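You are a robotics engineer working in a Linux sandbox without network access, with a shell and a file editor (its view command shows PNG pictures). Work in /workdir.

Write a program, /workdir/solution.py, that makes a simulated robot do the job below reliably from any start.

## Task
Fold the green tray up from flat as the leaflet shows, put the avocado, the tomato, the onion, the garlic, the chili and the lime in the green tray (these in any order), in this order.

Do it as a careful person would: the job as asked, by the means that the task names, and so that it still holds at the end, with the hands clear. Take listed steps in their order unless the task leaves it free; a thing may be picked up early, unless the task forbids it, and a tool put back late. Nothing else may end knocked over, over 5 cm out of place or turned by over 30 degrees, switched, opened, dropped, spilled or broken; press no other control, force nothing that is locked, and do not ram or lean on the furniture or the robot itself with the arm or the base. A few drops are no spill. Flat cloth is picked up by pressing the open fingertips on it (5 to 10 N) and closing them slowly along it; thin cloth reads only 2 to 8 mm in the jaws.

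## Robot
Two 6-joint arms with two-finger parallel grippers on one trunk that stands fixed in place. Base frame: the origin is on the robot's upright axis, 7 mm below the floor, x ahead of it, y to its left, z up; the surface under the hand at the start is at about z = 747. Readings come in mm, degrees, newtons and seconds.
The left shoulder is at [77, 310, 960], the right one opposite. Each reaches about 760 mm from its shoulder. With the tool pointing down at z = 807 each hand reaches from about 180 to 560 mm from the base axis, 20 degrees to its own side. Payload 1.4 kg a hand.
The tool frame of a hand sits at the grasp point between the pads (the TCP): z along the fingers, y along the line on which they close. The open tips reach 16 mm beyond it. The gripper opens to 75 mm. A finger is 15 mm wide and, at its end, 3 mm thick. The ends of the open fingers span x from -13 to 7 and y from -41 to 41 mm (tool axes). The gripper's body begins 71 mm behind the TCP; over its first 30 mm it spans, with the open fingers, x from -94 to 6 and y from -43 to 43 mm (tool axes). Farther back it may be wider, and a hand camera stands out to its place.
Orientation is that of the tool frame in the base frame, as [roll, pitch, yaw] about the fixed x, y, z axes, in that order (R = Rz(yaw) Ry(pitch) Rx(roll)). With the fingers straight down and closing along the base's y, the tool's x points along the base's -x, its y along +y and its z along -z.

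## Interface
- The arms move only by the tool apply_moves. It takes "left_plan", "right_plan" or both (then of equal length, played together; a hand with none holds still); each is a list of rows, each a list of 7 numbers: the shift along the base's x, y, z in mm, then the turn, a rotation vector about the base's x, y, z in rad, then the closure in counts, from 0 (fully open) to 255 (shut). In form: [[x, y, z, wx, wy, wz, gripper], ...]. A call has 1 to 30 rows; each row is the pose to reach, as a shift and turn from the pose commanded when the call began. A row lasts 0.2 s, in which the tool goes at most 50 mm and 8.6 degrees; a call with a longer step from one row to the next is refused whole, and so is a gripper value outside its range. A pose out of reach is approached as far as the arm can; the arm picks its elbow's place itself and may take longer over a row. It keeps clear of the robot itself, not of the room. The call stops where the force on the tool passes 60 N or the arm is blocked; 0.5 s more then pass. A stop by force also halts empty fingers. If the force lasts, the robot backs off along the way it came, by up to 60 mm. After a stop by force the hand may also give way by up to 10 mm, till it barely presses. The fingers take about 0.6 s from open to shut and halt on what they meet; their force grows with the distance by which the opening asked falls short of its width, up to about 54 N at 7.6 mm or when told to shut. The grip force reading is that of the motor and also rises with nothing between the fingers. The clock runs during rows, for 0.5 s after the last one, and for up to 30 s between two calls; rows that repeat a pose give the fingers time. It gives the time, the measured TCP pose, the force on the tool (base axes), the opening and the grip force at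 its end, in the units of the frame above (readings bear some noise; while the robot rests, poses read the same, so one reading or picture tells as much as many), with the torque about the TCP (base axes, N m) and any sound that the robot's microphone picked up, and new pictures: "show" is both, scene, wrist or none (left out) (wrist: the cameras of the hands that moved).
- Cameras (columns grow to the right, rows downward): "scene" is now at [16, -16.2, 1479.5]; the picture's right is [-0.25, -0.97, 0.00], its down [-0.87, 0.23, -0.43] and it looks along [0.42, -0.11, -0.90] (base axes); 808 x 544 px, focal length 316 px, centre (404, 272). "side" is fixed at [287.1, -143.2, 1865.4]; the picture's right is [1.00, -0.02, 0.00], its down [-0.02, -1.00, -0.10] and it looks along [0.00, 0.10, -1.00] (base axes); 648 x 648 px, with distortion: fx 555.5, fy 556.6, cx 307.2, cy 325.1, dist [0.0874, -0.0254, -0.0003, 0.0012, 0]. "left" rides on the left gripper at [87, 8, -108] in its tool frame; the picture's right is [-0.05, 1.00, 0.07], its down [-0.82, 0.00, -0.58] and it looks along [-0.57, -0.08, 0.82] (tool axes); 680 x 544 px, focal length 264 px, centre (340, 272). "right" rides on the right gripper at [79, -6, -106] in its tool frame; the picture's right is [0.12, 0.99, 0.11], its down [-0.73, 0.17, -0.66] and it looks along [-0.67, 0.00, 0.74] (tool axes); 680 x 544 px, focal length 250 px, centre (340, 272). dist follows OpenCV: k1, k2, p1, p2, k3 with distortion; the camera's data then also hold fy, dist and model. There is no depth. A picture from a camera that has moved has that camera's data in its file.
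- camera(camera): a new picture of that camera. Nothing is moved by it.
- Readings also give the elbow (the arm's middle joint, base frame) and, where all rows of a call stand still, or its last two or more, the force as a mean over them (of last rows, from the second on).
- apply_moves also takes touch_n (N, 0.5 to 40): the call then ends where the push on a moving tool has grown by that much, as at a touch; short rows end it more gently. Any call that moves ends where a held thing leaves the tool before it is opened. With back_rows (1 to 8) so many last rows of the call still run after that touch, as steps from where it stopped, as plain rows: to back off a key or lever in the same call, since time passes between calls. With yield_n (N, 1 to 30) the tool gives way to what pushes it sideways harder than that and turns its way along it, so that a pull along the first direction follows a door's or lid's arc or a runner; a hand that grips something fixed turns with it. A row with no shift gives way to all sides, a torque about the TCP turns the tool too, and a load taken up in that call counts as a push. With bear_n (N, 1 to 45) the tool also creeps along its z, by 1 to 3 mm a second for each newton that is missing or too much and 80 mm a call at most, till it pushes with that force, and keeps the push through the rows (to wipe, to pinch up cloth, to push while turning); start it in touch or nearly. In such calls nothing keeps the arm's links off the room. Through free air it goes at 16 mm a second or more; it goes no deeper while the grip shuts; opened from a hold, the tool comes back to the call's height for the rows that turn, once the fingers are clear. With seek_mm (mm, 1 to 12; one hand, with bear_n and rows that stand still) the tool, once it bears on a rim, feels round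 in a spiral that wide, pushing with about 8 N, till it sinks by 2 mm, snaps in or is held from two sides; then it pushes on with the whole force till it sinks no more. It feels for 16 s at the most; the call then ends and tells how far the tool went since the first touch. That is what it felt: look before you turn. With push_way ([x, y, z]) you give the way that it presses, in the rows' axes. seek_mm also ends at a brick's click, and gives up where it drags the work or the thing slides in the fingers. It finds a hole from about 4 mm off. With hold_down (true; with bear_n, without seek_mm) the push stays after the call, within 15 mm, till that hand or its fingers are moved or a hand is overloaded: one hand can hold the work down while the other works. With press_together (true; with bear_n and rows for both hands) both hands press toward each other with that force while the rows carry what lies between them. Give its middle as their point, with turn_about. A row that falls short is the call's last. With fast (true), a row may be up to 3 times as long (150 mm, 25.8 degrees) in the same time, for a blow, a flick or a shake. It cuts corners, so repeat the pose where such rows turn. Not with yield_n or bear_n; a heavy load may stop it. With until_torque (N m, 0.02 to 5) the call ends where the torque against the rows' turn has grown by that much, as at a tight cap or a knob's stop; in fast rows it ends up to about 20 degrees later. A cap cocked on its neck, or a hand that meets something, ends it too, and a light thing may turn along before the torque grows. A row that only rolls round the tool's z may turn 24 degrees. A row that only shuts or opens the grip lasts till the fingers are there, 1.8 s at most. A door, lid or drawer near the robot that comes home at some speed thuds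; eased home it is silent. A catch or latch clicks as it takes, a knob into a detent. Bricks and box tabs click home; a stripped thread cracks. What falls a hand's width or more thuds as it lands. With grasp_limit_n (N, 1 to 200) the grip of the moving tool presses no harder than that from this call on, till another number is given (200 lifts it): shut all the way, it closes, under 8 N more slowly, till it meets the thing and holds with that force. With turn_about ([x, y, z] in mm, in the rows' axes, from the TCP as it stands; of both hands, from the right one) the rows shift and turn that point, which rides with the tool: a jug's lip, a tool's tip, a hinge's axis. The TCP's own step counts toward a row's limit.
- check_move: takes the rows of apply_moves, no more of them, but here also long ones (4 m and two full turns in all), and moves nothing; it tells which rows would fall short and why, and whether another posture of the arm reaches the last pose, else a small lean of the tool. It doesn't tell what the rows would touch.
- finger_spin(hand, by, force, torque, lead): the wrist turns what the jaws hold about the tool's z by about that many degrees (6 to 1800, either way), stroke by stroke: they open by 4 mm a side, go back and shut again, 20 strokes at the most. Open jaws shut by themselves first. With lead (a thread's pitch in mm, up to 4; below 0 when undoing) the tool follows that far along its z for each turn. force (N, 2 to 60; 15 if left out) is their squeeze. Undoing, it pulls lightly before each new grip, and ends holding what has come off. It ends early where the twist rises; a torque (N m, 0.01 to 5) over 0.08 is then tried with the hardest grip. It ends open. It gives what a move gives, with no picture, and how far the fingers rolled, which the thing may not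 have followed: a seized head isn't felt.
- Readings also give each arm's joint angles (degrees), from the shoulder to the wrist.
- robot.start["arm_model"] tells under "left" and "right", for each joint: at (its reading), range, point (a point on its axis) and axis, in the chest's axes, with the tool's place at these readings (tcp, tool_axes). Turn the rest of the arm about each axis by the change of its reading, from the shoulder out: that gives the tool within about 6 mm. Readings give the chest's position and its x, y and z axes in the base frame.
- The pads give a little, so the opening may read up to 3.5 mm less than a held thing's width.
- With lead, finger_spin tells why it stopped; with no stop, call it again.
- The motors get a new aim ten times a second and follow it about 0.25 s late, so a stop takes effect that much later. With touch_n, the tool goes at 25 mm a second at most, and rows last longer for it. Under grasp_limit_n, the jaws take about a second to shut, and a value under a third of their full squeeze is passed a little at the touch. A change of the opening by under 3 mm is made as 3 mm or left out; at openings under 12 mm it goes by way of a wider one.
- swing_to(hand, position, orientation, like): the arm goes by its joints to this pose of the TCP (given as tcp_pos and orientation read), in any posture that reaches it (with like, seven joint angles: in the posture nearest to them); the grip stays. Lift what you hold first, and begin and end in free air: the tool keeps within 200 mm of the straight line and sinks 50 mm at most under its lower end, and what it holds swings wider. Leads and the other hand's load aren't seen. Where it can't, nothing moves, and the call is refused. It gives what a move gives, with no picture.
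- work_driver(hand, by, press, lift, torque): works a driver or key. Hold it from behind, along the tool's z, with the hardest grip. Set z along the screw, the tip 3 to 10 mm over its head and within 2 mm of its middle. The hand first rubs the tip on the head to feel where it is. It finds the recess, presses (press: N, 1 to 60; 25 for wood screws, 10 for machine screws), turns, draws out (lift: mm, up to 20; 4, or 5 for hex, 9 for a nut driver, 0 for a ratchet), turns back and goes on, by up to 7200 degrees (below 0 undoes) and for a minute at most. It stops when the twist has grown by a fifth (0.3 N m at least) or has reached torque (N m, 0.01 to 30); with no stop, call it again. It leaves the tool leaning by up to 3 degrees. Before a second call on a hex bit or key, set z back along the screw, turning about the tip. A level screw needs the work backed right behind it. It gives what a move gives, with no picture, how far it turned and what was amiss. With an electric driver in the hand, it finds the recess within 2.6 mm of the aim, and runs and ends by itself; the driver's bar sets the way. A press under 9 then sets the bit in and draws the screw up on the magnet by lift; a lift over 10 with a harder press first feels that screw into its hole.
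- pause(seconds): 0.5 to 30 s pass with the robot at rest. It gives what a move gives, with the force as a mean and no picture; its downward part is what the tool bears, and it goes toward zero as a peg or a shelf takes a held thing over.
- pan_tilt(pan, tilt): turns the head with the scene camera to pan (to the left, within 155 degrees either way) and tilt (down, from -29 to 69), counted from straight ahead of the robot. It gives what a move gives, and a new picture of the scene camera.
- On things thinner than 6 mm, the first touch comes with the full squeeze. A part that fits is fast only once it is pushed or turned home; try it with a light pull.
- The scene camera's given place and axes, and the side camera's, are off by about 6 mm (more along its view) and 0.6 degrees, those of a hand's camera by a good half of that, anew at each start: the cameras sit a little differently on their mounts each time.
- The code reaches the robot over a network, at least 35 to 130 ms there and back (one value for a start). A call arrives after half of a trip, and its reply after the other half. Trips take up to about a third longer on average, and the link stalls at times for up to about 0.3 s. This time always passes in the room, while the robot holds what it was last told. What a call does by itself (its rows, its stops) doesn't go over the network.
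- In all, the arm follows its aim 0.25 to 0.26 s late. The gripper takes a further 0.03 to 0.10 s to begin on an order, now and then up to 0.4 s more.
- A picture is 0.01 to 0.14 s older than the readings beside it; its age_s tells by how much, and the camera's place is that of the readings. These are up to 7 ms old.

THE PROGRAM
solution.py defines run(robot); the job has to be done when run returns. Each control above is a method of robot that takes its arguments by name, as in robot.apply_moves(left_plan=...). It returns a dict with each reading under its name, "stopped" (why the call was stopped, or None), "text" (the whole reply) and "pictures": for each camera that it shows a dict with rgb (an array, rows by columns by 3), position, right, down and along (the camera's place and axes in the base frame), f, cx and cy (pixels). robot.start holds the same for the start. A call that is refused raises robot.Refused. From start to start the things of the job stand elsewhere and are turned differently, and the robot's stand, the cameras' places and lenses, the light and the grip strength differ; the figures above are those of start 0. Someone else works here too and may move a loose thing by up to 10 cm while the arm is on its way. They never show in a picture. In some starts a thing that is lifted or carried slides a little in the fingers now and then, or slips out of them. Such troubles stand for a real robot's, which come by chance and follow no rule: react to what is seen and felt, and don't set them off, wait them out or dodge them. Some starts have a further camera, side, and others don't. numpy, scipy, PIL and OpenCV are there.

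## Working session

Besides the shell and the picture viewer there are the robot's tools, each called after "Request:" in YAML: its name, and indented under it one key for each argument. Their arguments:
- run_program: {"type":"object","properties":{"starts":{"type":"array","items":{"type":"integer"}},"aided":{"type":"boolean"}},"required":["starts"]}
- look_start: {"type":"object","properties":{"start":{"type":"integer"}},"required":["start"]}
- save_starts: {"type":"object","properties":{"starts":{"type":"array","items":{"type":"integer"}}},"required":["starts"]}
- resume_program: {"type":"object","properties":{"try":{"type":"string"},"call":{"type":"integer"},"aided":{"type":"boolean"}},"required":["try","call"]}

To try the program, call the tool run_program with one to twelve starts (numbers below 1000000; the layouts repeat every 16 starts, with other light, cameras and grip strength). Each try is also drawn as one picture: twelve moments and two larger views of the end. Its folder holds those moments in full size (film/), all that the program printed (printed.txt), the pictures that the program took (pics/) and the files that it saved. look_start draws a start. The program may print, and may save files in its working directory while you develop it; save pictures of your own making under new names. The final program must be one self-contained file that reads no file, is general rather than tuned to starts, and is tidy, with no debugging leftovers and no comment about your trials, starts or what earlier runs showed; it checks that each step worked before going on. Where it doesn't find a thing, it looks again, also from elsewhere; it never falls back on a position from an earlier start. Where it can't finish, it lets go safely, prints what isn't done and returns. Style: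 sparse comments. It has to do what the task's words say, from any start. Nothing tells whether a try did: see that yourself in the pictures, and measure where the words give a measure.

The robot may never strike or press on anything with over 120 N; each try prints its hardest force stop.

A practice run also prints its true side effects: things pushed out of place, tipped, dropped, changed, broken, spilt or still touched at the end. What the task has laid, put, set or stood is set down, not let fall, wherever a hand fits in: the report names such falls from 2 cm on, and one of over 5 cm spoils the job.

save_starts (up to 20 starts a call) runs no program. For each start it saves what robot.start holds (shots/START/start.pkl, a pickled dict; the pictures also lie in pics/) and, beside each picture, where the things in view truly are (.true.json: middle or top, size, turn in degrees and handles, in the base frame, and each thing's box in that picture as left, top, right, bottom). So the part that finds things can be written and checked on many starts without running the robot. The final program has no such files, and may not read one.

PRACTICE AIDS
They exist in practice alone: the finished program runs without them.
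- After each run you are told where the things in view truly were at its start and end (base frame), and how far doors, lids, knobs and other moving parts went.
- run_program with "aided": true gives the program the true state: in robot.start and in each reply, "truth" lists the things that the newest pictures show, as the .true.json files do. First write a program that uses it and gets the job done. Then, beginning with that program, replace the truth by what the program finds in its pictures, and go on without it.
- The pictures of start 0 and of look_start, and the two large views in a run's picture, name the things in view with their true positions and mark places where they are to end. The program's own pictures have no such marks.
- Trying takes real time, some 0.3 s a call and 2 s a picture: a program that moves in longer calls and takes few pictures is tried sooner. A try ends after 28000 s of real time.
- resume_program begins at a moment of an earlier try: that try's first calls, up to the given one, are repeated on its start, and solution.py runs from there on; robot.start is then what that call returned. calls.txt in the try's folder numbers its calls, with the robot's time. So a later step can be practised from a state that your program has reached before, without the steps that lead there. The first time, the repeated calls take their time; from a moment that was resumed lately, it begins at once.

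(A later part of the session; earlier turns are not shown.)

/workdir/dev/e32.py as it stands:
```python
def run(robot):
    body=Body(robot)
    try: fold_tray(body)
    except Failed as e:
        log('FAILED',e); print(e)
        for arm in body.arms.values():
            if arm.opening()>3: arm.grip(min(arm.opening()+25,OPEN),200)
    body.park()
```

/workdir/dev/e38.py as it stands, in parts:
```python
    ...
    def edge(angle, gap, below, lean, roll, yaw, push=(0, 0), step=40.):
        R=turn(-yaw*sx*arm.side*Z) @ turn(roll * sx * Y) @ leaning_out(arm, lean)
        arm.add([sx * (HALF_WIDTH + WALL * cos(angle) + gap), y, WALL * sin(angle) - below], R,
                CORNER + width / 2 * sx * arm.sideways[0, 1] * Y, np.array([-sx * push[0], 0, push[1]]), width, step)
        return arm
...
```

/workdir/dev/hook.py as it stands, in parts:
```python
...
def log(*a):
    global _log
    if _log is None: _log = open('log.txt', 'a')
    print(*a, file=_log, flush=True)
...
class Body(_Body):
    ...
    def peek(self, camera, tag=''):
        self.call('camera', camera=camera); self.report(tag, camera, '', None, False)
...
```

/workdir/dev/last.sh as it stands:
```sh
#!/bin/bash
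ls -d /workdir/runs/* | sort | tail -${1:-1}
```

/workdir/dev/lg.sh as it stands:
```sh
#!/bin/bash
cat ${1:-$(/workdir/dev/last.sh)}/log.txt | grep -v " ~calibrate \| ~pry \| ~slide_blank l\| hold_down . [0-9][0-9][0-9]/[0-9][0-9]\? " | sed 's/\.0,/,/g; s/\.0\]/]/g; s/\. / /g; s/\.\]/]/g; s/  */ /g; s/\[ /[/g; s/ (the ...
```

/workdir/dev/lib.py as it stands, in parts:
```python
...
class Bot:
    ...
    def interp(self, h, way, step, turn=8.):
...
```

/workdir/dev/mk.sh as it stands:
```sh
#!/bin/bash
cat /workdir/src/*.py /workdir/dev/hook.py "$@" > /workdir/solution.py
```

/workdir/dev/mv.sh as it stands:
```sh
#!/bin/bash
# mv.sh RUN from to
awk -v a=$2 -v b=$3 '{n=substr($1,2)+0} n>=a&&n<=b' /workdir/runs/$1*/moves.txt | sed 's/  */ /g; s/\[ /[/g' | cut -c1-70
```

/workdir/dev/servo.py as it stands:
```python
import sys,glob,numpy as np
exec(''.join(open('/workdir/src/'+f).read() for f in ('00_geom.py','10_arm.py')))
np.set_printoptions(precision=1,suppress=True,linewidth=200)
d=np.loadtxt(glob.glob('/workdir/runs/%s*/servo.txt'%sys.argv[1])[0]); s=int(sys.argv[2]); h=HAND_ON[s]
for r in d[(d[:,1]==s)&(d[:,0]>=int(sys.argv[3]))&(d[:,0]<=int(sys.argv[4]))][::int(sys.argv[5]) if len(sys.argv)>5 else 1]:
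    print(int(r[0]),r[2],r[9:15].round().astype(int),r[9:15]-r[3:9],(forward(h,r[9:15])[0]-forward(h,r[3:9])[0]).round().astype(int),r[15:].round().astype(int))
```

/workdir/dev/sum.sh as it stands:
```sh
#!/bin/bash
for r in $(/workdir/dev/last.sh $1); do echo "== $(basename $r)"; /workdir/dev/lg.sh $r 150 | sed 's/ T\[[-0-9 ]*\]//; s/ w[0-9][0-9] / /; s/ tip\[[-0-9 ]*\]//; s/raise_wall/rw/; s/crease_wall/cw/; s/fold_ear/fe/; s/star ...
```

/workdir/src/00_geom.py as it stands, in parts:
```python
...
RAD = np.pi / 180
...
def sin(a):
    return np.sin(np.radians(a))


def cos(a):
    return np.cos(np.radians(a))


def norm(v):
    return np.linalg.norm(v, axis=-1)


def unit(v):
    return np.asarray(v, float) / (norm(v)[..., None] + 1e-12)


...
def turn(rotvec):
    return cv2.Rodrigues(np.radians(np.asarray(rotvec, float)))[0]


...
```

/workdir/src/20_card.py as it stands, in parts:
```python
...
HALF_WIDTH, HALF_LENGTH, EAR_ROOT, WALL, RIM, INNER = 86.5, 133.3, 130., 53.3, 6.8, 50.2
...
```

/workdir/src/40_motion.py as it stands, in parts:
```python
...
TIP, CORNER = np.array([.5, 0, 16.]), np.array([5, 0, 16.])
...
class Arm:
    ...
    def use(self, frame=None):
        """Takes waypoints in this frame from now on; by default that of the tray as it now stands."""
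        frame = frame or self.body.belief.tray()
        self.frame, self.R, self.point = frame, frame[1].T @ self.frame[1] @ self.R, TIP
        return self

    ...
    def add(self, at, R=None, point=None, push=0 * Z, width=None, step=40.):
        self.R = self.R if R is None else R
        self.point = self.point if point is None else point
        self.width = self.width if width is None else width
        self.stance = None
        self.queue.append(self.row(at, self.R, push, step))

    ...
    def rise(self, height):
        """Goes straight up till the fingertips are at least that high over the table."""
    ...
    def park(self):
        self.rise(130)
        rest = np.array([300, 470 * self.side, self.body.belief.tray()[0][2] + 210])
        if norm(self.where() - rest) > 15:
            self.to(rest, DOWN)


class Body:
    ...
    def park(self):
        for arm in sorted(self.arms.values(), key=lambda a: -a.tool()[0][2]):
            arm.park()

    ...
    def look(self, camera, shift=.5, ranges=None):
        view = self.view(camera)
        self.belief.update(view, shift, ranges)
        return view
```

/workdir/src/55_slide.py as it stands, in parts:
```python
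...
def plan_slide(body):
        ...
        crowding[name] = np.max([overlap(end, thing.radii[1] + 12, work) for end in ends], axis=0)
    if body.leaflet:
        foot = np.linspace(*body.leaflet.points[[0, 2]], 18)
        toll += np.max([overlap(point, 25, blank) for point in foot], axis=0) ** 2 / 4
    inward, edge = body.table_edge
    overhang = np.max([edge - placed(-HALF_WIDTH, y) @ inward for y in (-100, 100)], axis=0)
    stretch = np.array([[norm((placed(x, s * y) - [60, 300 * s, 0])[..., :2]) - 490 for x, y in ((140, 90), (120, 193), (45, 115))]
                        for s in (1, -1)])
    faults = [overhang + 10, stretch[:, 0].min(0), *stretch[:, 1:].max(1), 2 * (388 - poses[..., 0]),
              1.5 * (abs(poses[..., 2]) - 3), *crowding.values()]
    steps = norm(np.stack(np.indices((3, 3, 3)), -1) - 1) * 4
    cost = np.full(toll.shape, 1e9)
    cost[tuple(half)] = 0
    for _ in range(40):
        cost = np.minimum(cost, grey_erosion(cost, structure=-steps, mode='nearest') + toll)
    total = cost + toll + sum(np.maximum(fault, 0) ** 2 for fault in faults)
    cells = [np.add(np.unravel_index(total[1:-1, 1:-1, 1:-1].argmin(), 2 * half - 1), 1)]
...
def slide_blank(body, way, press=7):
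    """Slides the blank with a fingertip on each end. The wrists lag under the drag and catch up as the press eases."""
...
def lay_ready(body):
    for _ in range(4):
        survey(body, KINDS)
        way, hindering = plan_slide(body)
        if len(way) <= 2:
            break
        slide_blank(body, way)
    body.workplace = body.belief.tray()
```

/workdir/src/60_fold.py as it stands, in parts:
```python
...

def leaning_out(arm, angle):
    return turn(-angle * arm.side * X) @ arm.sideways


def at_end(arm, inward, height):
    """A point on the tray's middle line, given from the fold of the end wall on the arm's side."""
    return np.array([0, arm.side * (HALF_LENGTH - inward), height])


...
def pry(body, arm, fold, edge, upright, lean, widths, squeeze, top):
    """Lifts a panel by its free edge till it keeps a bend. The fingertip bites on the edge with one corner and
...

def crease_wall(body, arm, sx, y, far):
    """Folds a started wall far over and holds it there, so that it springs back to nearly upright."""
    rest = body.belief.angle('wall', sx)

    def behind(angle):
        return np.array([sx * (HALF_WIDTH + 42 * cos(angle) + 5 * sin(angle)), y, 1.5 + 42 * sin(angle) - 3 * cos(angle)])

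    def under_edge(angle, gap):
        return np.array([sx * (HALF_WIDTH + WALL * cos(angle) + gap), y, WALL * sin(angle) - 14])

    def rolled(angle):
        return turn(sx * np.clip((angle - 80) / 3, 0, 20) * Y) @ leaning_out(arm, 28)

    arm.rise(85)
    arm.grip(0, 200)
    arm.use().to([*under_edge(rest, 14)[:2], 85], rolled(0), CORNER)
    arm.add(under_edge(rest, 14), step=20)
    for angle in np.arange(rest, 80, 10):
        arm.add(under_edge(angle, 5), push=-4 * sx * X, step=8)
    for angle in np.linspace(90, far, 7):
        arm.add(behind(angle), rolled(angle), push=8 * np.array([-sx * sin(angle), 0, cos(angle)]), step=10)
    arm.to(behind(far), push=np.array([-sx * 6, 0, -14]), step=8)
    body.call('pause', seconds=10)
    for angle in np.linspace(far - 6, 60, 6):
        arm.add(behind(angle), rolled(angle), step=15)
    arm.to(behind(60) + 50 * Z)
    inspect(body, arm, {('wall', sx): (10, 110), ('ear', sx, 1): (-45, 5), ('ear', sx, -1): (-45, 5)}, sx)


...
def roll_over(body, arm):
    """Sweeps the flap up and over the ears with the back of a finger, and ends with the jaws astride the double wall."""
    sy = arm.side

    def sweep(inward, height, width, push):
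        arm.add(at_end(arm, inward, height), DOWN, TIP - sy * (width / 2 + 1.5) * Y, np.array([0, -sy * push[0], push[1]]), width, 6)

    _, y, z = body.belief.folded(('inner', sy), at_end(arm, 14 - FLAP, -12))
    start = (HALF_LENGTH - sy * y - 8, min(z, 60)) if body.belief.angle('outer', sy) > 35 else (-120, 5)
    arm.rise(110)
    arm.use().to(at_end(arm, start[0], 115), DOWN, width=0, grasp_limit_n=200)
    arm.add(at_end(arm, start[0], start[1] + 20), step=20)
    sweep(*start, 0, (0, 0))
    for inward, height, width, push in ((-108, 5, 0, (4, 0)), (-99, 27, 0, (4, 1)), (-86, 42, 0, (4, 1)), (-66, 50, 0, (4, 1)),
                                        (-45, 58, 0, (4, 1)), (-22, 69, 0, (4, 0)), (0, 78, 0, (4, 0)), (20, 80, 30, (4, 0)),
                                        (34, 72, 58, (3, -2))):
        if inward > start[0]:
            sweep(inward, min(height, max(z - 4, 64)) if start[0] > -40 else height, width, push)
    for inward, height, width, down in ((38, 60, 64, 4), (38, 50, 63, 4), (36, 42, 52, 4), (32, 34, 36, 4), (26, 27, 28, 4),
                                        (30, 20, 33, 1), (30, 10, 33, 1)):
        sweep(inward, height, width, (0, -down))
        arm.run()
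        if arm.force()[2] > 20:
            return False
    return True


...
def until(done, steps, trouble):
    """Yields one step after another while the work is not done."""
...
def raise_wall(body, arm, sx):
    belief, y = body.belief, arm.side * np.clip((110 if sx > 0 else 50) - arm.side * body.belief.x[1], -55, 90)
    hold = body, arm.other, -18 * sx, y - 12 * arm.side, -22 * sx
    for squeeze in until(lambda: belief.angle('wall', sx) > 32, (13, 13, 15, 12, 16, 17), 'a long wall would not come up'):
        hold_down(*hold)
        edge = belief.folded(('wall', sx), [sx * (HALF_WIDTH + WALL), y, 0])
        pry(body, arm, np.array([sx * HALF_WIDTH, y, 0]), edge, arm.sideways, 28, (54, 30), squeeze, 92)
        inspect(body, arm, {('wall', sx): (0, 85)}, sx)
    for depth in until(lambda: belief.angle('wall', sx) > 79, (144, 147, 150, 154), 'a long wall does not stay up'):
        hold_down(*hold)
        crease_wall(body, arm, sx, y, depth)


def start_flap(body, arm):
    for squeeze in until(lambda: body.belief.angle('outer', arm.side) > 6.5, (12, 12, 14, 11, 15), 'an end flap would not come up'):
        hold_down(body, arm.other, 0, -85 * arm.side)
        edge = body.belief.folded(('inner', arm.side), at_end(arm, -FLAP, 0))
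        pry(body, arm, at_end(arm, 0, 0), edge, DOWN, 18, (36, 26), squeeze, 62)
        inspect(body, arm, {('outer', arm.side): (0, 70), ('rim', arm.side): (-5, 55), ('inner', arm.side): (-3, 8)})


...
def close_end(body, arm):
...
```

Request:
run_program:
  starts: [1,2,5,10]
  aided: true

```text
start 1: the program ran to its end; ended at 455 s after 256 calls; force stops 0; side effects: none; picture: runs/078_start1/film.png
truly, at the start (base frame, mm): green tray middle [446.0, 11.0, 746.0], turned -64.0 degrees; avocado middle [643.0, 235.0, 771.0], turned -98.0 degrees; green tray inside top [450.0, 13.0, 747.0], turned -64.0 degrees; tomato middle [520.0, -429.0, 763.0], turned -92.0 degrees; onion middle [410.0, -456.0, 769.0], turned 20.0 degrees; garlic middle [759.0, -372.0, 766.0], turned -17.0 degrees; chili middle [523.0, 235.0, 755.0], turned -115.0 degrees; lime middle [500.0, 404.0, 765.0], turned -1.0 degrees; green tray left inner wall middle [350.0, 208.0, 746.0], turned to 0.0 degrees (shut 90.0, open 0.0); green tray left wall top middle [363.0, 182.0, 746.0], turned to 0.0 degrees (shut 90.0, open 0.0); green tray left back ear middle [473.0, 212.0, 746.0], turned to 0.0 degrees (shut 90.0, open 0.0); green tray left outer wall middle [376.0, 155.0, 746.0], turned to 0.0 degrees (shut 90.0, open 0.0); green tray left front ear middle [272.0, 114.0, 746.0], turned to 0.0 degrees (shut 90.0, open 0.0); green tray right front ear middle [420.0, -190.0, 746.0], turned to 0.0 degrees (shut 90.0, open 0.0)
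truly, at the end (base frame, mm): green tray middle [386.0, -63.0, 746.0], turned -87.0 degrees; avocado middle [643.0, 235.0, 771.0], turned -98.0 degrees; green tray inside top [390.0, -62.0, 747.0], turned -87.0 degrees; tomato middle [520.0, -429.0, 763.0], turned -92.0 degrees; onion middle [410.0, -456.0, 769.0], turned 20.0 degrees; garlic middle [759.0, -372.0, 766.0], turned -17.0 degrees; chili middle [523.0, 235.0, 755.0], turned -115.0 degrees; lime middle [500.0, 404.0, 765.0], turned -1.0 degrees; green tray right inner wall middle [399.0, -282.0, 746.0], turned to -0.0 degrees (shut 90.0, open 0.0); green tray right front ear middle [341.0, -214.0, 774.0], turned to 62.0 degrees (shut 90.0, open 0.0); green tray right wall top middle [397.0, -252.0, 746.0], turned to 0.1 degrees (shut 90.0, open 0.0); green tray right outer wall middle [396.0, -222.0, 746.0], turned to 0.0 degrees (shut 90.0, open 0.0); green tray right back ear middle [446.0, -202.0, 773.0], turned to 70.9 degrees (shut 90.0, open 0.0); green tray left inner wall middle [375.0, 140.0, 775.0], turned to 7.3 degrees (shut 90.0, open 0.0); green tray left wall top middle [376.0, 125.0, 750.0], turned to 53.3 degrees (shut 90.0, open 0.0); green tray left front ear middle [326.0, 78.0, 774.0], turned to 68.6 degrees (shut 90.0, open 0.0)
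truly, parts that move: green tray left inner wall turns from 90 (shut) to 0 (open) degrees: 0 at the start, 0 to 20.3 on the way, 7.3 at the end; green tray left wall top turns from 90 (shut) to 0 (open) degrees: 0 at the start, -0.1 to 102.3 on the way, 53.3 at the end; green tray left back ear turns from 90 (shut) to 0 (open) degrees: 0 at the start, -9.7 to 86.1 on the way, 71.3 at the end; green tray left outer wall turns from 90 (shut) to 0 (open) degrees: 0 at the start, 0 to 6.4 on the way, 1.1 at the end; green tray left front ear turns from 90 (shut) to 0 (open) degrees: 0 at the start, -16.2 to 86 on the way, 68.6 at the end; green tray right front ear turns from 90 (shut) to 0 (open) degrees: 0 at the start, -16.2 to 84.4 on the way, 62 at the end; green tray right inner wall turns from 90 (shut) to 0 (open) degrees: 0 at the start, 0 to 0 on the way, -0 at the end; green tray right wall top turns from 90 (shut) to 0 (open) degrees: 0 at the start, 0 to 0.1 on the way, 0.1 at the end
an end flap would not come up

start 2: the program ran to its end; ended at 417 s after 231 calls; force stops 0; side effects: none; picture: runs/078_start2/film.png
truly, at the start (base frame, mm): green tray middle [333.0, 113.0, 732.0], turned -84.0 degrees; avocado middle [451.0, 402.0, 758.0], turned -3.0 degrees; green tray inside top [337.0, 114.0, 733.0], turned -84.0 degrees; tomato middle [592.0, -202.0, 750.0], turned -70.0 degrees; onion middle [442.0, -235.0, 758.0], turned 167.0 degrees; garlic middle [426.0, -323.0, 752.0], turned -28.0 degrees; chili middle [333.0, 551.0, 741.0], turned 34.0 degrees; lime middle [361.0, 417.0, 753.0], turned -49.0 degrees; green tray left outer wall middle [316.0, 273.0, 732.0], turned to 0.0 degrees (shut 90.0, open 0.0);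 green tray left wall top middle [313.0, 302.0, 732.0], turned to 0.0 degrees (shut 90.0, open 0.0); green tray left inner wall middle [310.0, 331.0, 732.0], turned to 0.0 degrees (shut 90.0, open 0.0); green tray left back ear middle [427.0, 293.0, 732.0], turned to 0.0 degrees (shut 90.0, open 0.0); green tray left front ear middle [204.0, 270.0, 732.0], turned to 0.0 degrees (shut 90.0, open 0.0); green tray back wall middle [446.0, 125.0, 732.0], turned to 0.0 degrees (shut 90.0, open 0.0); green tray front wall middle [221.0, 101.0, 732.0], turned to 0.0 degrees (shut 90.0, open 0.0); green tray right outer wall middle [350.0, -46.0, 732.0], turned to 0.0 degrees (shut 90.0, open 0.0)
truly, at the end (base frame, mm): green tray middle [383.0, 72.0, 732.0], turned -88.0 degrees; avocado middle [451.0, 402.0, 758.0], turned -3.0 degrees; green tray inside top [387.0, 72.0, 733.0], turned -88.0 degrees; tomato middle [592.0, -202.0, 750.0], turned -70.0 degrees; onion middle [442.0, -235.0, 758.0], turned 167.0 degrees; garlic middle [426.0, -323.0, 752.0], turned -28.0 degrees; chili middle [333.0, 551.0, 741.0], turned 34.0 degrees; lime middle [361.0, 417.0, 753.0], turned -49.0 degrees; green tray left inner wall middle [377.0, 291.0, 732.0], turned to -0.0 degrees (shut 90.0, open 0.0); green tray left wall top middle [377.0, 262.0, 732.0], turned to 0.0 degrees (shut 90.0, open 0.0); green tray left front ear middle [327.0, 214.0, 760.0], turned to 69.4 degrees (shut 90.0, open 0.0); green tray left outer wall middle [378.0, 232.0, 732.0], turned to 0.0 degrees (shut 90.0, open 0.0); green tray left back ear middle [430.0, 217.0, 760.0], turned to 70.5 degrees (shut 90.0, open 0.0); green tray right inner wall middle [389.0, -133.0, 763.0], turned to 7.5 degrees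 (shut 90.0, open 0.0); green tray right wall top middle [388.0, -116.0, 739.0], turned to 44.0 degrees (shut 90.0, open 0.0); green tray right front ear middle [335.0, -73.0, 760.0], turned to 69.1 degrees (shut 90.0, open 0.0)
truly, parts that move: green tray left outer wall turns from 90 (shut) to 0 (open) degrees: 0 at the start, 0 to 0.1 on the way, 0 at the end; green tray left wall top turns from 90 (shut) to 0 (open) degrees: 0 at the start, 0 to 0 on the way, 0 at the end; green tray left inner wall turns from 90 (shut) to 0 (open) degrees: 0 at the start, 0 to 0 on the way, -0 at the end; green tray left back ear turns from 90 (shut) to 0 (open) degrees: 0 at the start, -26.5 to 86.2 on the way, 70.5 at the end; green tray left front ear turns from 90 (shut) to 0 (open) degrees: 0 at the start, -15 to 84.4 on the way, 69.4 at the end; green tray back wall turns from 90 (shut) to 0 (open) degrees: 0 at the start, 0 to 145.7 on the way, 85.4 at the end; green tray front wall turns from 90 (shut) to 0 (open) degrees: 0 at the start, 0 to 141.9 on the way, 84.7 at the end; green tray right outer wall turns from 90 (shut) to 0 (open) degrees: 0 at the start, 0 to 15.6 on the way, 4.6 at the end
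an end flap would not come up

start 5: the program ran to its end; ended at 454 s after 243 calls; force stops 0; side effects: none; picture: runs/078_start5/film.png
truly, at the start (base frame, mm): green tray middle [444.0, 46.0, 738.0], turned 75.0 degrees; avocado middle [274.0, 443.0, 765.0], turned 54.0 degrees; green tray inside top [440.0, 47.0, 740.0], turned 75.0 degrees; tomato middle [691.0, -188.0, 757.0], turned -44.0 degrees; onion middle [778.0, -310.0, 765.0], turned 145.0 degrees; garlic middle [543.0, -276.0, 759.0], turned -124.0 degrees; chili middle [344.0, 343.0, 748.0], turned -121.0 degrees; lime middle [560.0, 506.0, 758.0], turned 15.0 degrees; green tray right back ear middle [379.0, 237.0, 738.0], turned to 0.0 degrees (shut 90.0, open 0.0); green tray back wall middle [334.0, 74.0, 738.0], turned to 0.0 degrees (shut 90.0, open 0.0); green tray right outer wall middle [484.0, 200.0, 738.0], turned to 0.0 degrees (shut 90.0, open 0.0); green tray right wall top middle [492.0, 229.0, 738.0], turned to 0.0 degrees (shut 90.0, open 0.0); green tray right inner wall middle [499.0, 258.0, 738.0], turned to 0.0 degrees (shut 90.0, open 0.0); green tray right front ear middle [595.0, 181.0, 738.0], turned to 0.0 degrees (shut 90.0, open 0.0); green tray left inner wall middle [389.0, -167.0, 738.0], turned to 0.0 degrees (shut 90.0, open 0.0); green tray front wall middle [553.0, 17.0, 738.0], turned to 0.0 degrees (shut 90.0, open 0.0)
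truly, at the end (base frame, mm): green tray middle [403.0, 43.0, 738.0], turned 85.0 degrees; avocado middle [274.0, 443.0, 765.0], turned 54.0 degrees; green tray inside top [399.0, 44.0, 740.0], turned 85.0 degrees; tomato middle [691.0, -188.0, 757.0], turned -44.0 degrees; onion middle [778.0, -310.0, 765.0], turned 145.0 degrees; garlic middle [543.0, -276.0, 759.0], turned -124.0 degrees; chili middle [344.0, 343.0, 748.0], turned -121.0 degrees; lime middle [560.0, 506.0, 758.0], turned 15.0 degrees; green tray right back ear middle [327.0, 220.0, 763.0], turned to -0.7 degrees (shut 90.0, open 0.0); green tray right inner wall middle [421.0, 262.0, 739.0], turned to -0.0 degrees (shut 90.0, open 0.0); green tray right wall top middle [419.0, 233.0, 739.0], turned to 0.0 degrees (shut 90.0, open 0.0); green tray right outer wall middle [416.0, 203.0, 739.0], turned to 0.1 degrees (shut 90.0, open 0.0); green tray left inner wall middle [384.0, -175.0, 739.0], turned to 0.0 degrees (shut 90.0, open 0.0); green tray left wall top middle [386.0, -146.0, 739.0], turned to -0.1 degrees (shut 90.0, open 0.0); green tray left back ear middle [298.0, -117.0, 763.0], turned to -0.7 degrees (shut 90.0, open 0.0); green tray right front ear middle [528.0, 202.0, 739.0], turned to 0.0 degrees (shut 90.0, open 0.0)
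truly, parts that move: green tray right back ear turns from 90 (shut) to 0 (open) degrees: 0 at the start, -10.2 to 0 on the way, -0.7 at the end; green tray back wall turns from 90 (shut) to 0 (open) degrees: 0 at the start, 0 to 139.6 on the way, 81.7 at the end; green tray right outer wall turns from 90 (shut) to 0 (open) degrees: 0 at the start, 0 to 0.1 on the way, 0.1 at the end; green tray right wall top turns from 90 (shut) to 0 (open) degrees: 0 at the start, 0 to 0.1 on the way, 0 at the end; green tray right inner wall turns from 90 (shut) to 0 (open) degrees: 0 at the start, 0 to 0 on the way, -0 at the end; green tray right front ear turns from 90 (shut) to 0 (open) degrees: 0 at the start, 0 to 0 on the way, 0 at the end; green tray left inner wall turns from 90 (shut) to 0 (open) degrees: 0 at the start, 0 to 0.1 on the way, 0 at the end; green tray front wall turns from 90 (shut) to 0 (open) degrees: 0 at the start, 0 to 0 on the way, 0 at the end
a long wall would not come up

start 10: the program ran to its end; ended at 456 s after 248 calls; force stops 0; side effects: none; picture: runs/078_start10/film.png
truly, at the start (base frame, mm): green tray middle [402.0, 30.0, 750.0], turned 86.0 degrees; avocado middle [606.0, 376.0, 776.0], turned -167.0 degrees; green tray inside top [398.0, 30.0, 751.0], turned 86.0 degrees; tomato middle [584.0, -265.0, 771.0], turned -143.0 degrees; onion middle [479.0, -236.0, 776.0], turned -64.0 degrees; garlic middle [785.0, -288.0, 770.0], turned -114.0 degrees; chili middle [340.0, 423.0, 759.0], turned 67.0 degrees; lime middle [604.0, 471.0, 769.0], turned 18.0 degrees; green tray left inner wall middle [387.0, -189.0, 750.0], turned to 0.0 degrees (shut 90.0, open 0.0); green tray left wall top middle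 [389.0, -160.0, 750.0], turned to 0.0 degrees (shut 90.0, open 0.0); green tray left back ear middle [279.0, -132.0, 750.0], turned to 0.0 degrees (shut 90.0, open 0.0); green tray left outer wall middle [391.0, -130.0, 750.0], turned to 0.0 degrees (shut 90.0, open 0.0); green tray right back ear middle [302.0, 206.0, 750.0], turned to 0.0 degrees (shut 90.0, open 0.0); green tray right inner wall middle [417.0, 248.0, 750.0], turned to 0.0 degrees (shut 90.0, open 0.0); green tray right wall top middle [415.0, 219.0, 750.0], turned to 0.0 degrees (shut 90.0, open 0.0); green tray left front ear middle [502.0, -147.0, 750.0], turned to 0.0 degrees (shut 90.0, open 0.0)
truly, at the end (base frame, mm): green tray middle [385.0, 67.0, 750.0], turned 91.0 degrees; avocado middle [606.0, 376.0, 776.0], turned -167.0 degrees; green tray inside top [381.0, 67.0, 751.0], turned 91.0 degrees; tomato middle [584.0, -265.0, 771.0], turned -143.0 degrees; onion middle [479.0, -236.0, 776.0], turned -64.0 degrees; garlic middle [785.0, -288.0, 770.0], turned -114.0 degrees; chili middle [340.0, 423.0, 759.0], turned 67.0 degrees; lime middle [604.0, 471.0, 769.0], turned 18.0 degrees; green tray right inner wall middle [380.0, 287.0, 750.0], turned to 0.1 degrees (shut 90.0, open 0.0); green tray right wall top middle [381.0, 257.0, 750.0], turned to -0.0 degrees (shut 90.0, open 0.0); green tray right back ear middle [330.0, 208.0, 779.0], turned to 71.6 degrees (shut 90.0, open 0.0); green tray right outer wall middle [381.0, 227.0, 750.0], turned to 0.0 degrees (shut 90.0, open 0.0); green tray right front ear middle [432.0, 211.0, 777.0], turned to 71.0 degrees (shut 90.0, open 0.0); green tray left inner wall middle [390.0, -135.0, 779.0], turned to 6.3 degrees (shut 90.0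, open 0.0); green tray left wall top middle [390.0, -121.0, 753.0], turned to 54.9 degrees (shut 90.0, open 0.0); green tray left back ear middle [337.0, -77.0, 779.0], turned to 70.8 degrees (shut 90.0, open 0.0)
truly, parts that move: green tray left inner wall turns from 90 (shut) to 0 (open) degrees: 0 at the start, 0 to 18.1 on the way, 6.3 at the end; green tray left wall top turns from 90 (shut) to 0 (open) degrees: 0 at the start, -0.2 to 105.2 on the way, 54.9 at the end; green tray left back ear turns from 90 (shut) to 0 (open) degrees: 0 at the start, -14.5 to 86.9 on the way, 70.8 at the end; green tray left outer wall turns from 90 (shut) to 0 (open) degrees: 0 at the start, 0 to 9.6 on the way, 0.4 at the end; green tray right back ear turns from 90 (shut) to 0 (open) degrees: 0 at the start, -14.5 to 86.9 on the way, 71.6 at the end; green tray right inner wall turns from 90 (shut) to 0 (open) degrees: 0 at the start, 0 to 0.1 on the way, 0.1 at the end; green tray right wall top turns from 90 (shut) to 0 (open) degrees: 0 at the start, -0.1 to 0 on the way, -0 at the end; green tray left front ear turns from 90 (shut) to 0 (open) degrees: 0 at the start, -15.4 to 84.5 on the way, 70.7 at the end
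an end flap would not come up
```

```bash
cd /workdir; dev/sum.sh 4
```

```text
== 078_start1
#83 top r F(107) F[-7 0 -2];#87 rw r 342/4 F56(54);#95 cw r 332/4 F86(84) lf-20 rf-5(-4);#116 top r B(65) F[12 -2 9];#120 rw r 360/12 B29(30);#128 top r B(95) F[12 2 -7];#132 rw r 356/5 B46;#140 cw r 343/17 B86 lb-20 rb-10(-10);#159 fe r 310/11 rb70(71);#165 fe r 281/13 rf62;#182 fe l 291/2 lb71;#188 fe l 254/2 lf68(69);#199 top l Lt(32) Li(20) F[0 15 12];#203 sf l 258/3 Lo-2 Lt19(13) Li1(5);#211 top l Lo(4) Lt(85) Li(18) F[-4 4 3];#215 sf l 261/4 Lo-0 Lt50(41) Li1(7);#223 top l Lo(6) Lt(96) Li(15) F[-2 4 1];#227 sf l 256/8 Lo-1 Lt55(46) Li1(7);#235 top l Lo(4) Lt(97) Li(14) F[-2 5 2];#239 sf l 257/11 Lo-1 Lt57(50) Li2(7);#247 top l Lo(6) Lt(102) Li(14) F[-2 3 1];#251 sf l 208/57 Lo-1 Lt25(53) Li2(7);FAILED an end flap would not come up;
== 078_start10
#84 top l F(109) F[-7 1 -3];#88 rw l 321/2 F56(55);#96 cw l 312/3 F85(84) lf-1(-1) rf-20;#117 top l B(104) F[8 0 0];#121 rw l 368/7 B51;#129 cw l 350/65 B88 lb-16(-15) rb-24;#148 fe l 290/47 lb71;#154 fe l 261/44 lf72;#171 fe r 293/14 rb71;#177 fe r 269/10 rf71;#189 top r Rt(35) Ri(18) F[-1 -12 10];#195 sf r 266/11 Ro-1 Rt21 Ri1(5);#203 top r Ro(9) Rt(78) Ri(16) F[-2 -5 2];#207 sf r 266/12 Ro0 Rt45(37) Ri-0(6);#215 top r Ro(10) Rt(95) Ri(14) F[-2 -3 0];#219 sf r 267/13 Ro1 Rt53(47) Ri2(6);#227 top r Ro(4) Rt(97) Ri(13) F[-1 -3 1];#231 sf r 256/18 Ro1 Rt55(50) Ri2(6);#239 top r Ro(8) Rt(105) Ri(12) F[-2 -3 1];#243 sf r 249/30 Ro-0 Rt60(55) Ri2(6);FAILED an end flap would not come up;
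== 078_start2
#70 top l F(113) F[-7 1 0];#74 rw l 322/2 F57;#82 cw l 304/3 F85(84) lf-1(-1) rf-20;#103 top l B(100) F[9 -1 1];#107 rw l 312/2 B49;#115 cw l 298/2 B87(86) lb-12(-12) rb-20;#134 fe l 255/3 lb70(71);#140 fe l 228/3 lf70;#157 fe r 286/4 rb70;#163 fe r 261/2 rf69;#174 top r Rt(34) Ri(21) F[-2 -13 12];#178 sf r 258/2 Ro-1 Rt21(14) Ri1(6);#186 top r Ro(16) Rt(53) Ri(19) F[-2 -6 2];#190 sf r 264/2 Ro3 Rt32(23) Ri1(7);#198 top r Ro(14) Rt(72) Ri(18) F[-1 -5 2];#202 sf r 263/2 Ro4 Rt41(34) Ri1(8);#210 top r Ro(9) Rt(81) Ri(16) F[0 -3 1];#214 sf r 262/4 Ro4 Rt46(38) Ri2(8);#222 top r Ro(10) Rt(91) Ri(15) F[-1 -4 2];#226 sf r 257/8 Ro4 Rt50(44) Ri3(8);FAILED an end flap would not come up;
== 078_start5
#98 top l F(108) F[-7 1 -1];#102 rw l 338/3 F55(54);#110 cw l 317/6 F84(83) lf-1(-1) rf-20;#131 top l F[4 -1 -1];#139 rw l 389/12 B-0;#150 top l F[4 -1 -1];#159 rw l 385/12 B-0;#170 top l F[2 -1 0];#179 rw l 373/13 B-1(0);#190 top l F[5 0 -2];#199 rw l 382/15 B-1(0);#210 top l F[4 -2 -2];#218 rw l 370/4 B-1(0) w0 F[4 0 0];#229 top l F[4 0 0];#237 rw l 380/18 B-0;FAILED a long wall would not come up;
```

```bash
cd /workdir && dev/lg.sh runs/078_start5 | grep "survey\|plan" | cut -c1-60;  dev/mv.sh 078_start5 122 131 | grep -v "pry r"; python3 dev/servo.py 078_start5 1 122 131 | sed 's/  */ /g'; dev/lg.sh runs/078_start5 | grep -o "T\[[-0-9 ]*\]" | tr '\n' ' '
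```

```text
#38 survey T [438 43 746 -15] off [-6 -3 9] edge244 g[1 1] a
 plan [438 43 -15] [390 43 3] []
#52 survey T [413 44 746 -7] off [-6 -3 10] edge244 g[2 1] a
 plan [413 44 -7] [389 44 3] []
#66 survey T [400 46 746 -3] off [-7 -2 9] edge244 g[1 1] a[
 plan [400 46 -3] [392 46 2] []
#80 survey T [397 47 746 -1] off [-6 -2 9] edge244 g[0 1] a[
 plan [397 47 -1] [389 47 2] []
#122 pry l [151 61 23] w54.2 g0 [-4 2 1]
#124 pry l [146 62 7] w54.2 g0 [-5 3 0]
#125 pry l [149 58 5] w54.1 g0 [2 -2 10]
#126 pry l [111 64 3] w54.6 g3 [7 -3 14]
#127 pry l [103 63 1] w54.6 g2 [9 -2 14]
#128 pry l [92 70 4] w54.3 g1 [3 2 11]
#129 pry l [93 69 5] w54.3 g0 [2 1 11]
#130 pry l [34 68 43] w30.2 g0 [4 -1 -1]
122 0.0 [ 16 80 19 82 57 -73] [-0.1 1.3 -2.9 1.4 -0. -0. ] [2 0 1] [-4 2 1]
124 0.0 [ 30 73 38 69 93 -69] [-0.1 0.8 -1.6 0.8 -0.1 -0.1] [1 0 0] [-5 3 0]
125 5.6 [ 30 73 40 67 93 -69] [ 0. -0.8 -0.3 0.5 1.3 0.3] [3 2 9] [ 2 -2 10]
126 15.3 [ 31 70 47 70 90 -67] [-0. -1.9 0.6 -6.8 4.8 -1.3] [36 -4 7] [ 7 -3 14]
127 15.3 [ 24 60 63 59 71 -73] [-0.1 -1.4 -0.2 -7.2 1.3 -2. ] [ 37 -11 5] [ 8 -2 14]
128 15.3 [ 20 70 45 74 64 -67] [-0.1 -1.3 0.3 -5.1 0.7 -1.4] [24 -6 2] [ 3 2 11]
129 15.3 [ 17 73 40 78 56 -69] [-0.2 -0.6 -1.1 -4. -0.4 -1.1] [23 -6 3] [ 2 0 11]
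130 8.5 [ 20 49 77 59 58 -66] [-0.1 0.4 -0.4 0.2 -0.1 0.2] [ 0 0 -1] [ 4 -1 -1]
T[412 44 746 -7] T[399 47 746 -2] T[396 47 746 0] T[395 49 746 -1] T[395 49 746 -1] T[398 47 746 0] T[398 46 746 -1] T[397 50 746 -3] T[399 48 746 -3] T[399 44 746 -5] T[400 43 746 -5] 
```

```bash
cd /workdir && python3 - <<'E'
s=open('src/60_fold.py').read()
def rep(a,b):
    global s
    assert a in s,a
    s=s.replace(a,b)
a=s.index("def pry"); b=s.index("def crease_wall")
s=s[:a]+'''def pry(body, arm, fold, edge, upright, lean, course, effort):
    """Lifts a panel by its free edge till it keeps a bend. The fingertip bites on the edge with one corner and
    rocks onto its other corner, which raises the edge far enough for the pad to scoop it up."""
    out, across, length = unit((edge - fold) * [1, 1, 0]), upright[:, 0], norm(edge - fold)
    rest, top = max(np.arcsin(edge[2] / length) / RAD, 0), course[-1][0]

    def pose(angle, gap, below, push=None, rocked=1., step=40.):
        roll, width, inward, up = (np.interp(angle, course[:, 0], column) for column in course.T[1:])
        inward, up = push or (effort * inward, up)
        yaw, roll, tilt = (np.interp(rocked, (0, .5, 1), v) for v in ((9, 9, -1), (9, 9, roll), (-5, 15, lean)))
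        arm.add(fold + (length * cos(angle) + gap) * out + max(length * sin(angle) - below, 0) * Z,
                turn(yaw * np.cross(across, out)) @ turn(roll * np.cross(Z, out)) @ turn(tilt * np.cross(Z, across)) @ upright,
                CORNER + width / 2 * (out @ upright), up * Z - inward * out, width, step)
        return arm

    rocking, onto_table = (0, .5, .8, 1) if edge[2] < 6 else [1], -8 * (edge[2] < 9)
    arm.rise(90)
    arm.use()
    pose(rest, 10, min(edge[2] - 85, -22), (0, 0)).run()
    pose(rest, 10, -22, (0, 0)).run()
    body.look(arm.hand, 1)
    arm.use()
    pose(rest, 7, -8, (0, 0), rocking[0]).run()
    pose(rest, 7, 11, (0, .7 * onto_table), rocking[0], 5).run()
    for rocked in rocking:
        pose(rest, 0, 11, (13 * effort, onto_table) if onto_table else None, rocked, 6).run()
    for angle in np.linspace(rest + 5, top, 14):
        pose(angle, -angle * length / 2000, np.interp(angle, (8, 35), (np.clip(edge[2], 3, 11), 11)), step=4)
    arm.run(); body.peek(arm.hand, 'top')
    for share in (.8, .6, .45):
        pose(top * share, 4, 11, (0, 0), step=12)
    pose(top * .45, 18, -15, (0, 0), step=12).run()


'''+s[b:]
rep('''def leaning_out(arm, angle):''','''# How a panel is pried up. Rows: its angle, the hand's roll, the opening, the push inwards and upwards.
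WALL_COURSE = np.array([(0, 19, 66, 13, 4), (12, 19, 60, 15, 4), (28, 19, 54, 15, 2), (60, 10, 30, 11, 0), (88, 10, 30, 8, 0)])
FLAP_COURSE = np.array([(0, 19, 40, 6, 2), (8, 24, 40, 5.5, 2.5), (25, 40, 40, 4, 2.5), (50, 40, 40, 4, 2), (78, 20, 30, 4.5, 0)])


def leaning_out(arm, angle):''')
rep("np.clip((110 if sx > 0 else 50) - arm.side * body.belief.x[1], -55, 90)","np.clip((160 if sx > 0 else 50) - arm.side * body.belief.x[1], -55, 95)")
rep("for squeeze in until(lambda: belief.angle('wall', sx) > 32, (13, 13, 15, 12, 16, 17),","for effort in until(lambda: belief.angle('wall', sx) > 32, (1, 1, 1.15, .9, 1.25, 1.1),")
rep("28, (54, 30), squeeze, 92)","28, WALL_COURSE, effort)")
rep("for squeeze in until(lambda: body.belief.angle('outer', arm.side) > 6.5, (12, 12, 14, 11, 15),","for effort in until(lambda: body.belief.angle('outer', arm.side) > 8, (.95, .95, 1.1, .8, 1.2),")
rep("DOWN, 18, (36, 26), squeeze, 62)","DOWN, 18, FLAP_COURSE, effort)")
rep('''(-86, 42, 0, (4, 1)), (-66, 50, 0, (4, 1)),
                                        (-45, 58, 0, (4, 1)), (-22, 69, 0, (4, 0)), (0, 78, 0, (4, 0))''','''(-87, 46, 0, (4, 1)), (-72, 63, 0, (4, 1)),
                                        (-54, 75, 0, (4, 1)), (-26, 79, 0, (4, 0)), (0, 82, 0, (4, 0))''')
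rep("start = (HALF_LENGTH - sy * y - 8, min(z, 60)) if body.belief.angle('outer', sy) > 35 else (-120, 5)","start = (HALF_LENGTH - sy * y - 8, z) if z > 25 else (-120, 5)")
rep("arm.add(at_end(arm, start[0], start[1] + 20), step=20)","arm.add(at_end(arm, start[0] - 6, start[1] + 20), step=20)")
open('src/60_fold.py','w').write(s)
s=open('src/55_slide.py').read()
rep("2 * (388 - poses","2 * (384 - poses")
rep('''    for _ in range(4):
        survey''','''    lag = 0
    for _ in range(4):
        survey''')
rep('''        slide_blank(body, way)
''','''        way += np.linspace(0, np.clip(way[-1] - way[0], -lag, lag), len(way))
        slide_blank(body, way)
        lag = np.minimum(abs(way[-1] - body.belief.x[[0, 1, 3]]) * .6, [10, 10, 4])
''')
open('src/55_slide.py','w').write(s)
E
cat > dev/e39.py <<'E'
SRC,AT='078_start1',188
def run(robot):
    body=Body(robot)
    try: close_end(body,body.arms[1]); close_end(body,body.arms[-1])
    except Failed as e: log('FAILED',e)
    body.park()
E
dev/mk.sh dev/e32.py; timeout 500 python3 dev/dry.py 7 2>&1 | tail -5; dev/mk.sh dev/e39.py
```

```text
the tabs of the left end did not click home
dry ok
```

Request:
resume_program:
  try: "078_start1"
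  call: 188
  aided: true

```text
start 1: the program ran to its end; ended at 411 s after 33 calls; force stops 0; side effects: none; picture: runs/079_start1/film.png
truly, at the start (base frame, mm): green tray middle [446.0, 11.0, 746.0], turned -64.0 degrees; avocado middle [643.0, 235.0, 771.0], turned -98.0 degrees; green tray inside top [450.0, 13.0, 747.0], turned -64.0 degrees; tomato middle [520.0, -429.0, 763.0], turned -92.0 degrees; onion middle [410.0, -456.0, 769.0], turned 20.0 degrees; garlic middle [759.0, -372.0, 766.0], turned -17.0 degrees; chili middle [523.0, 235.0, 755.0], turned -115.0 degrees; lime middle [500.0, 404.0, 765.0], turned -1.0 degrees; green tray left inner wall middle [350.0, 208.0, 746.0], turned to 0.0 degrees (shut 90.0, open 0.0); green tray left wall top middle [363.0, 182.0, 746.0], turned to 0.0 degrees (shut 90.0, open 0.0); green tray left back ear middle [473.0, 212.0, 746.0], turned to 0.0 degrees (shut 90.0, open 0.0); green tray left outer wall middle [376.0, 155.0, 746.0], turned to 0.0 degrees (shut 90.0, open 0.0); green tray left front ear middle [272.0, 114.0, 746.0], turned to 0.0 degrees (shut 90.0, open 0.0); green tray right front ear middle [420.0, -190.0, 746.0], turned to 0.0 degrees (shut 90.0, open 0.0)
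truly, at the end (base frame, mm): green tray middle [386.0, -63.0, 746.0], turned -87.0 degrees; avocado middle [643.0, 235.0, 771.0], turned -98.0 degrees; green tray inside top [390.0, -62.0, 747.0], turned -87.0 degrees; tomato middle [520.0, -429.0, 763.0], turned -92.0 degrees; onion middle [410.0, -456.0, 769.0], turned 20.0 degrees; garlic middle [759.0, -372.0, 766.0], turned -17.0 degrees; chili middle [523.0, 235.0, 755.0], turned -115.0 degrees; lime middle [500.0, 404.0, 765.0], turned -1.0 degrees; green tray right inner wall middle [399.0, -281.0, 746.0], turned to -0.0 degrees (shut 90.0, open 0.0); green tray right front ear middle [336.0, -214.0, 779.0], turned to 61.9 degrees (shut 90.0, open 0.0); green tray right wall top middle [397.0, -252.0, 746.0], turned to 0.1 degrees (shut 90.0, open 0.0); green tray right outer wall middle [396.0, -222.0, 746.0], turned to 0.0 degrees (shut 90.0, open 0.0); green tray right back ear middle [450.0, -202.0, 778.0], turned to 70.8 degrees (shut 90.0, open 0.0); green tray left inner wall middle [375.0, 138.0, 798.0], turned to 1.4 degrees (shut 90.0, open 0.0); green tray left wall top middle [376.0, 116.0, 780.0], turned to 1.4 degrees (shut 90.0, open 0.0); green tray left front ear middle [321.0, 78.0, 779.0], turned to 69.1 degrees (shut 90.0, open 0.0)
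truly, parts that move: green tray left inner wall turns from 90 (shut) to 0 (open) degrees: 0 at the start, 0 to 8 on the way, 1.4 at the end; green tray left wall top turns from 90 (shut) to 0 (open) degrees: 0 at the start, 0 to 9.2 on the way, 1.4 at the end; green tray left back ear turns from 90 (shut) to 0 (open) degrees: 0 at the start, -9.7 to 87 on the way, 71.4 at the end; green tray left outer wall turns from 90 (shut) to 0 (open) degrees: 0 at the start, 0 to 79.3 on the way, 36.7 at the end; green tray left front ear turns from 90 (shut) to 0 (open) degrees: 0 at the start, -16.2 to 86 on the way, 69.1 at the end; green tray right front ear turns from 90 (shut) to 0 (open) degrees: 0 at the start, -16.2 to 84.4 on the way, 61.9 at the end; green tray right inner wall turns from 90 (shut) to 0 (open) degrees: 0 at the start, 0 to 0 on the way, -0 at the end; green tray right wall top turns from 90 (shut) to 0 (open) degrees: 0 at the start, 0 to 0.1 on the way, 0.1 at the end
```

```bash
cd /workdir; dev/sum.sh 1
```

```text
== 079_start1
resumed /workdir/runs/078_start1/state2.pk 188;#202 top l lb(87) Lo(79) Lt(7) Li(6) F[0 2 0];#206 sf l 144/125 Lo35(37) Lt25(1) Li2(1);#215 sf l 143/149 B87(78) lb71 Lo35(37) Lt25(1) Li2(1) F85(76) w0 F[-3 1 -1];#220 sf l 120/185 B88(78) Lo35(37) Lt25(1) Li2(1) F85(76) w0 F[-2 1 0];FAILED the tray does not look as it should;
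```

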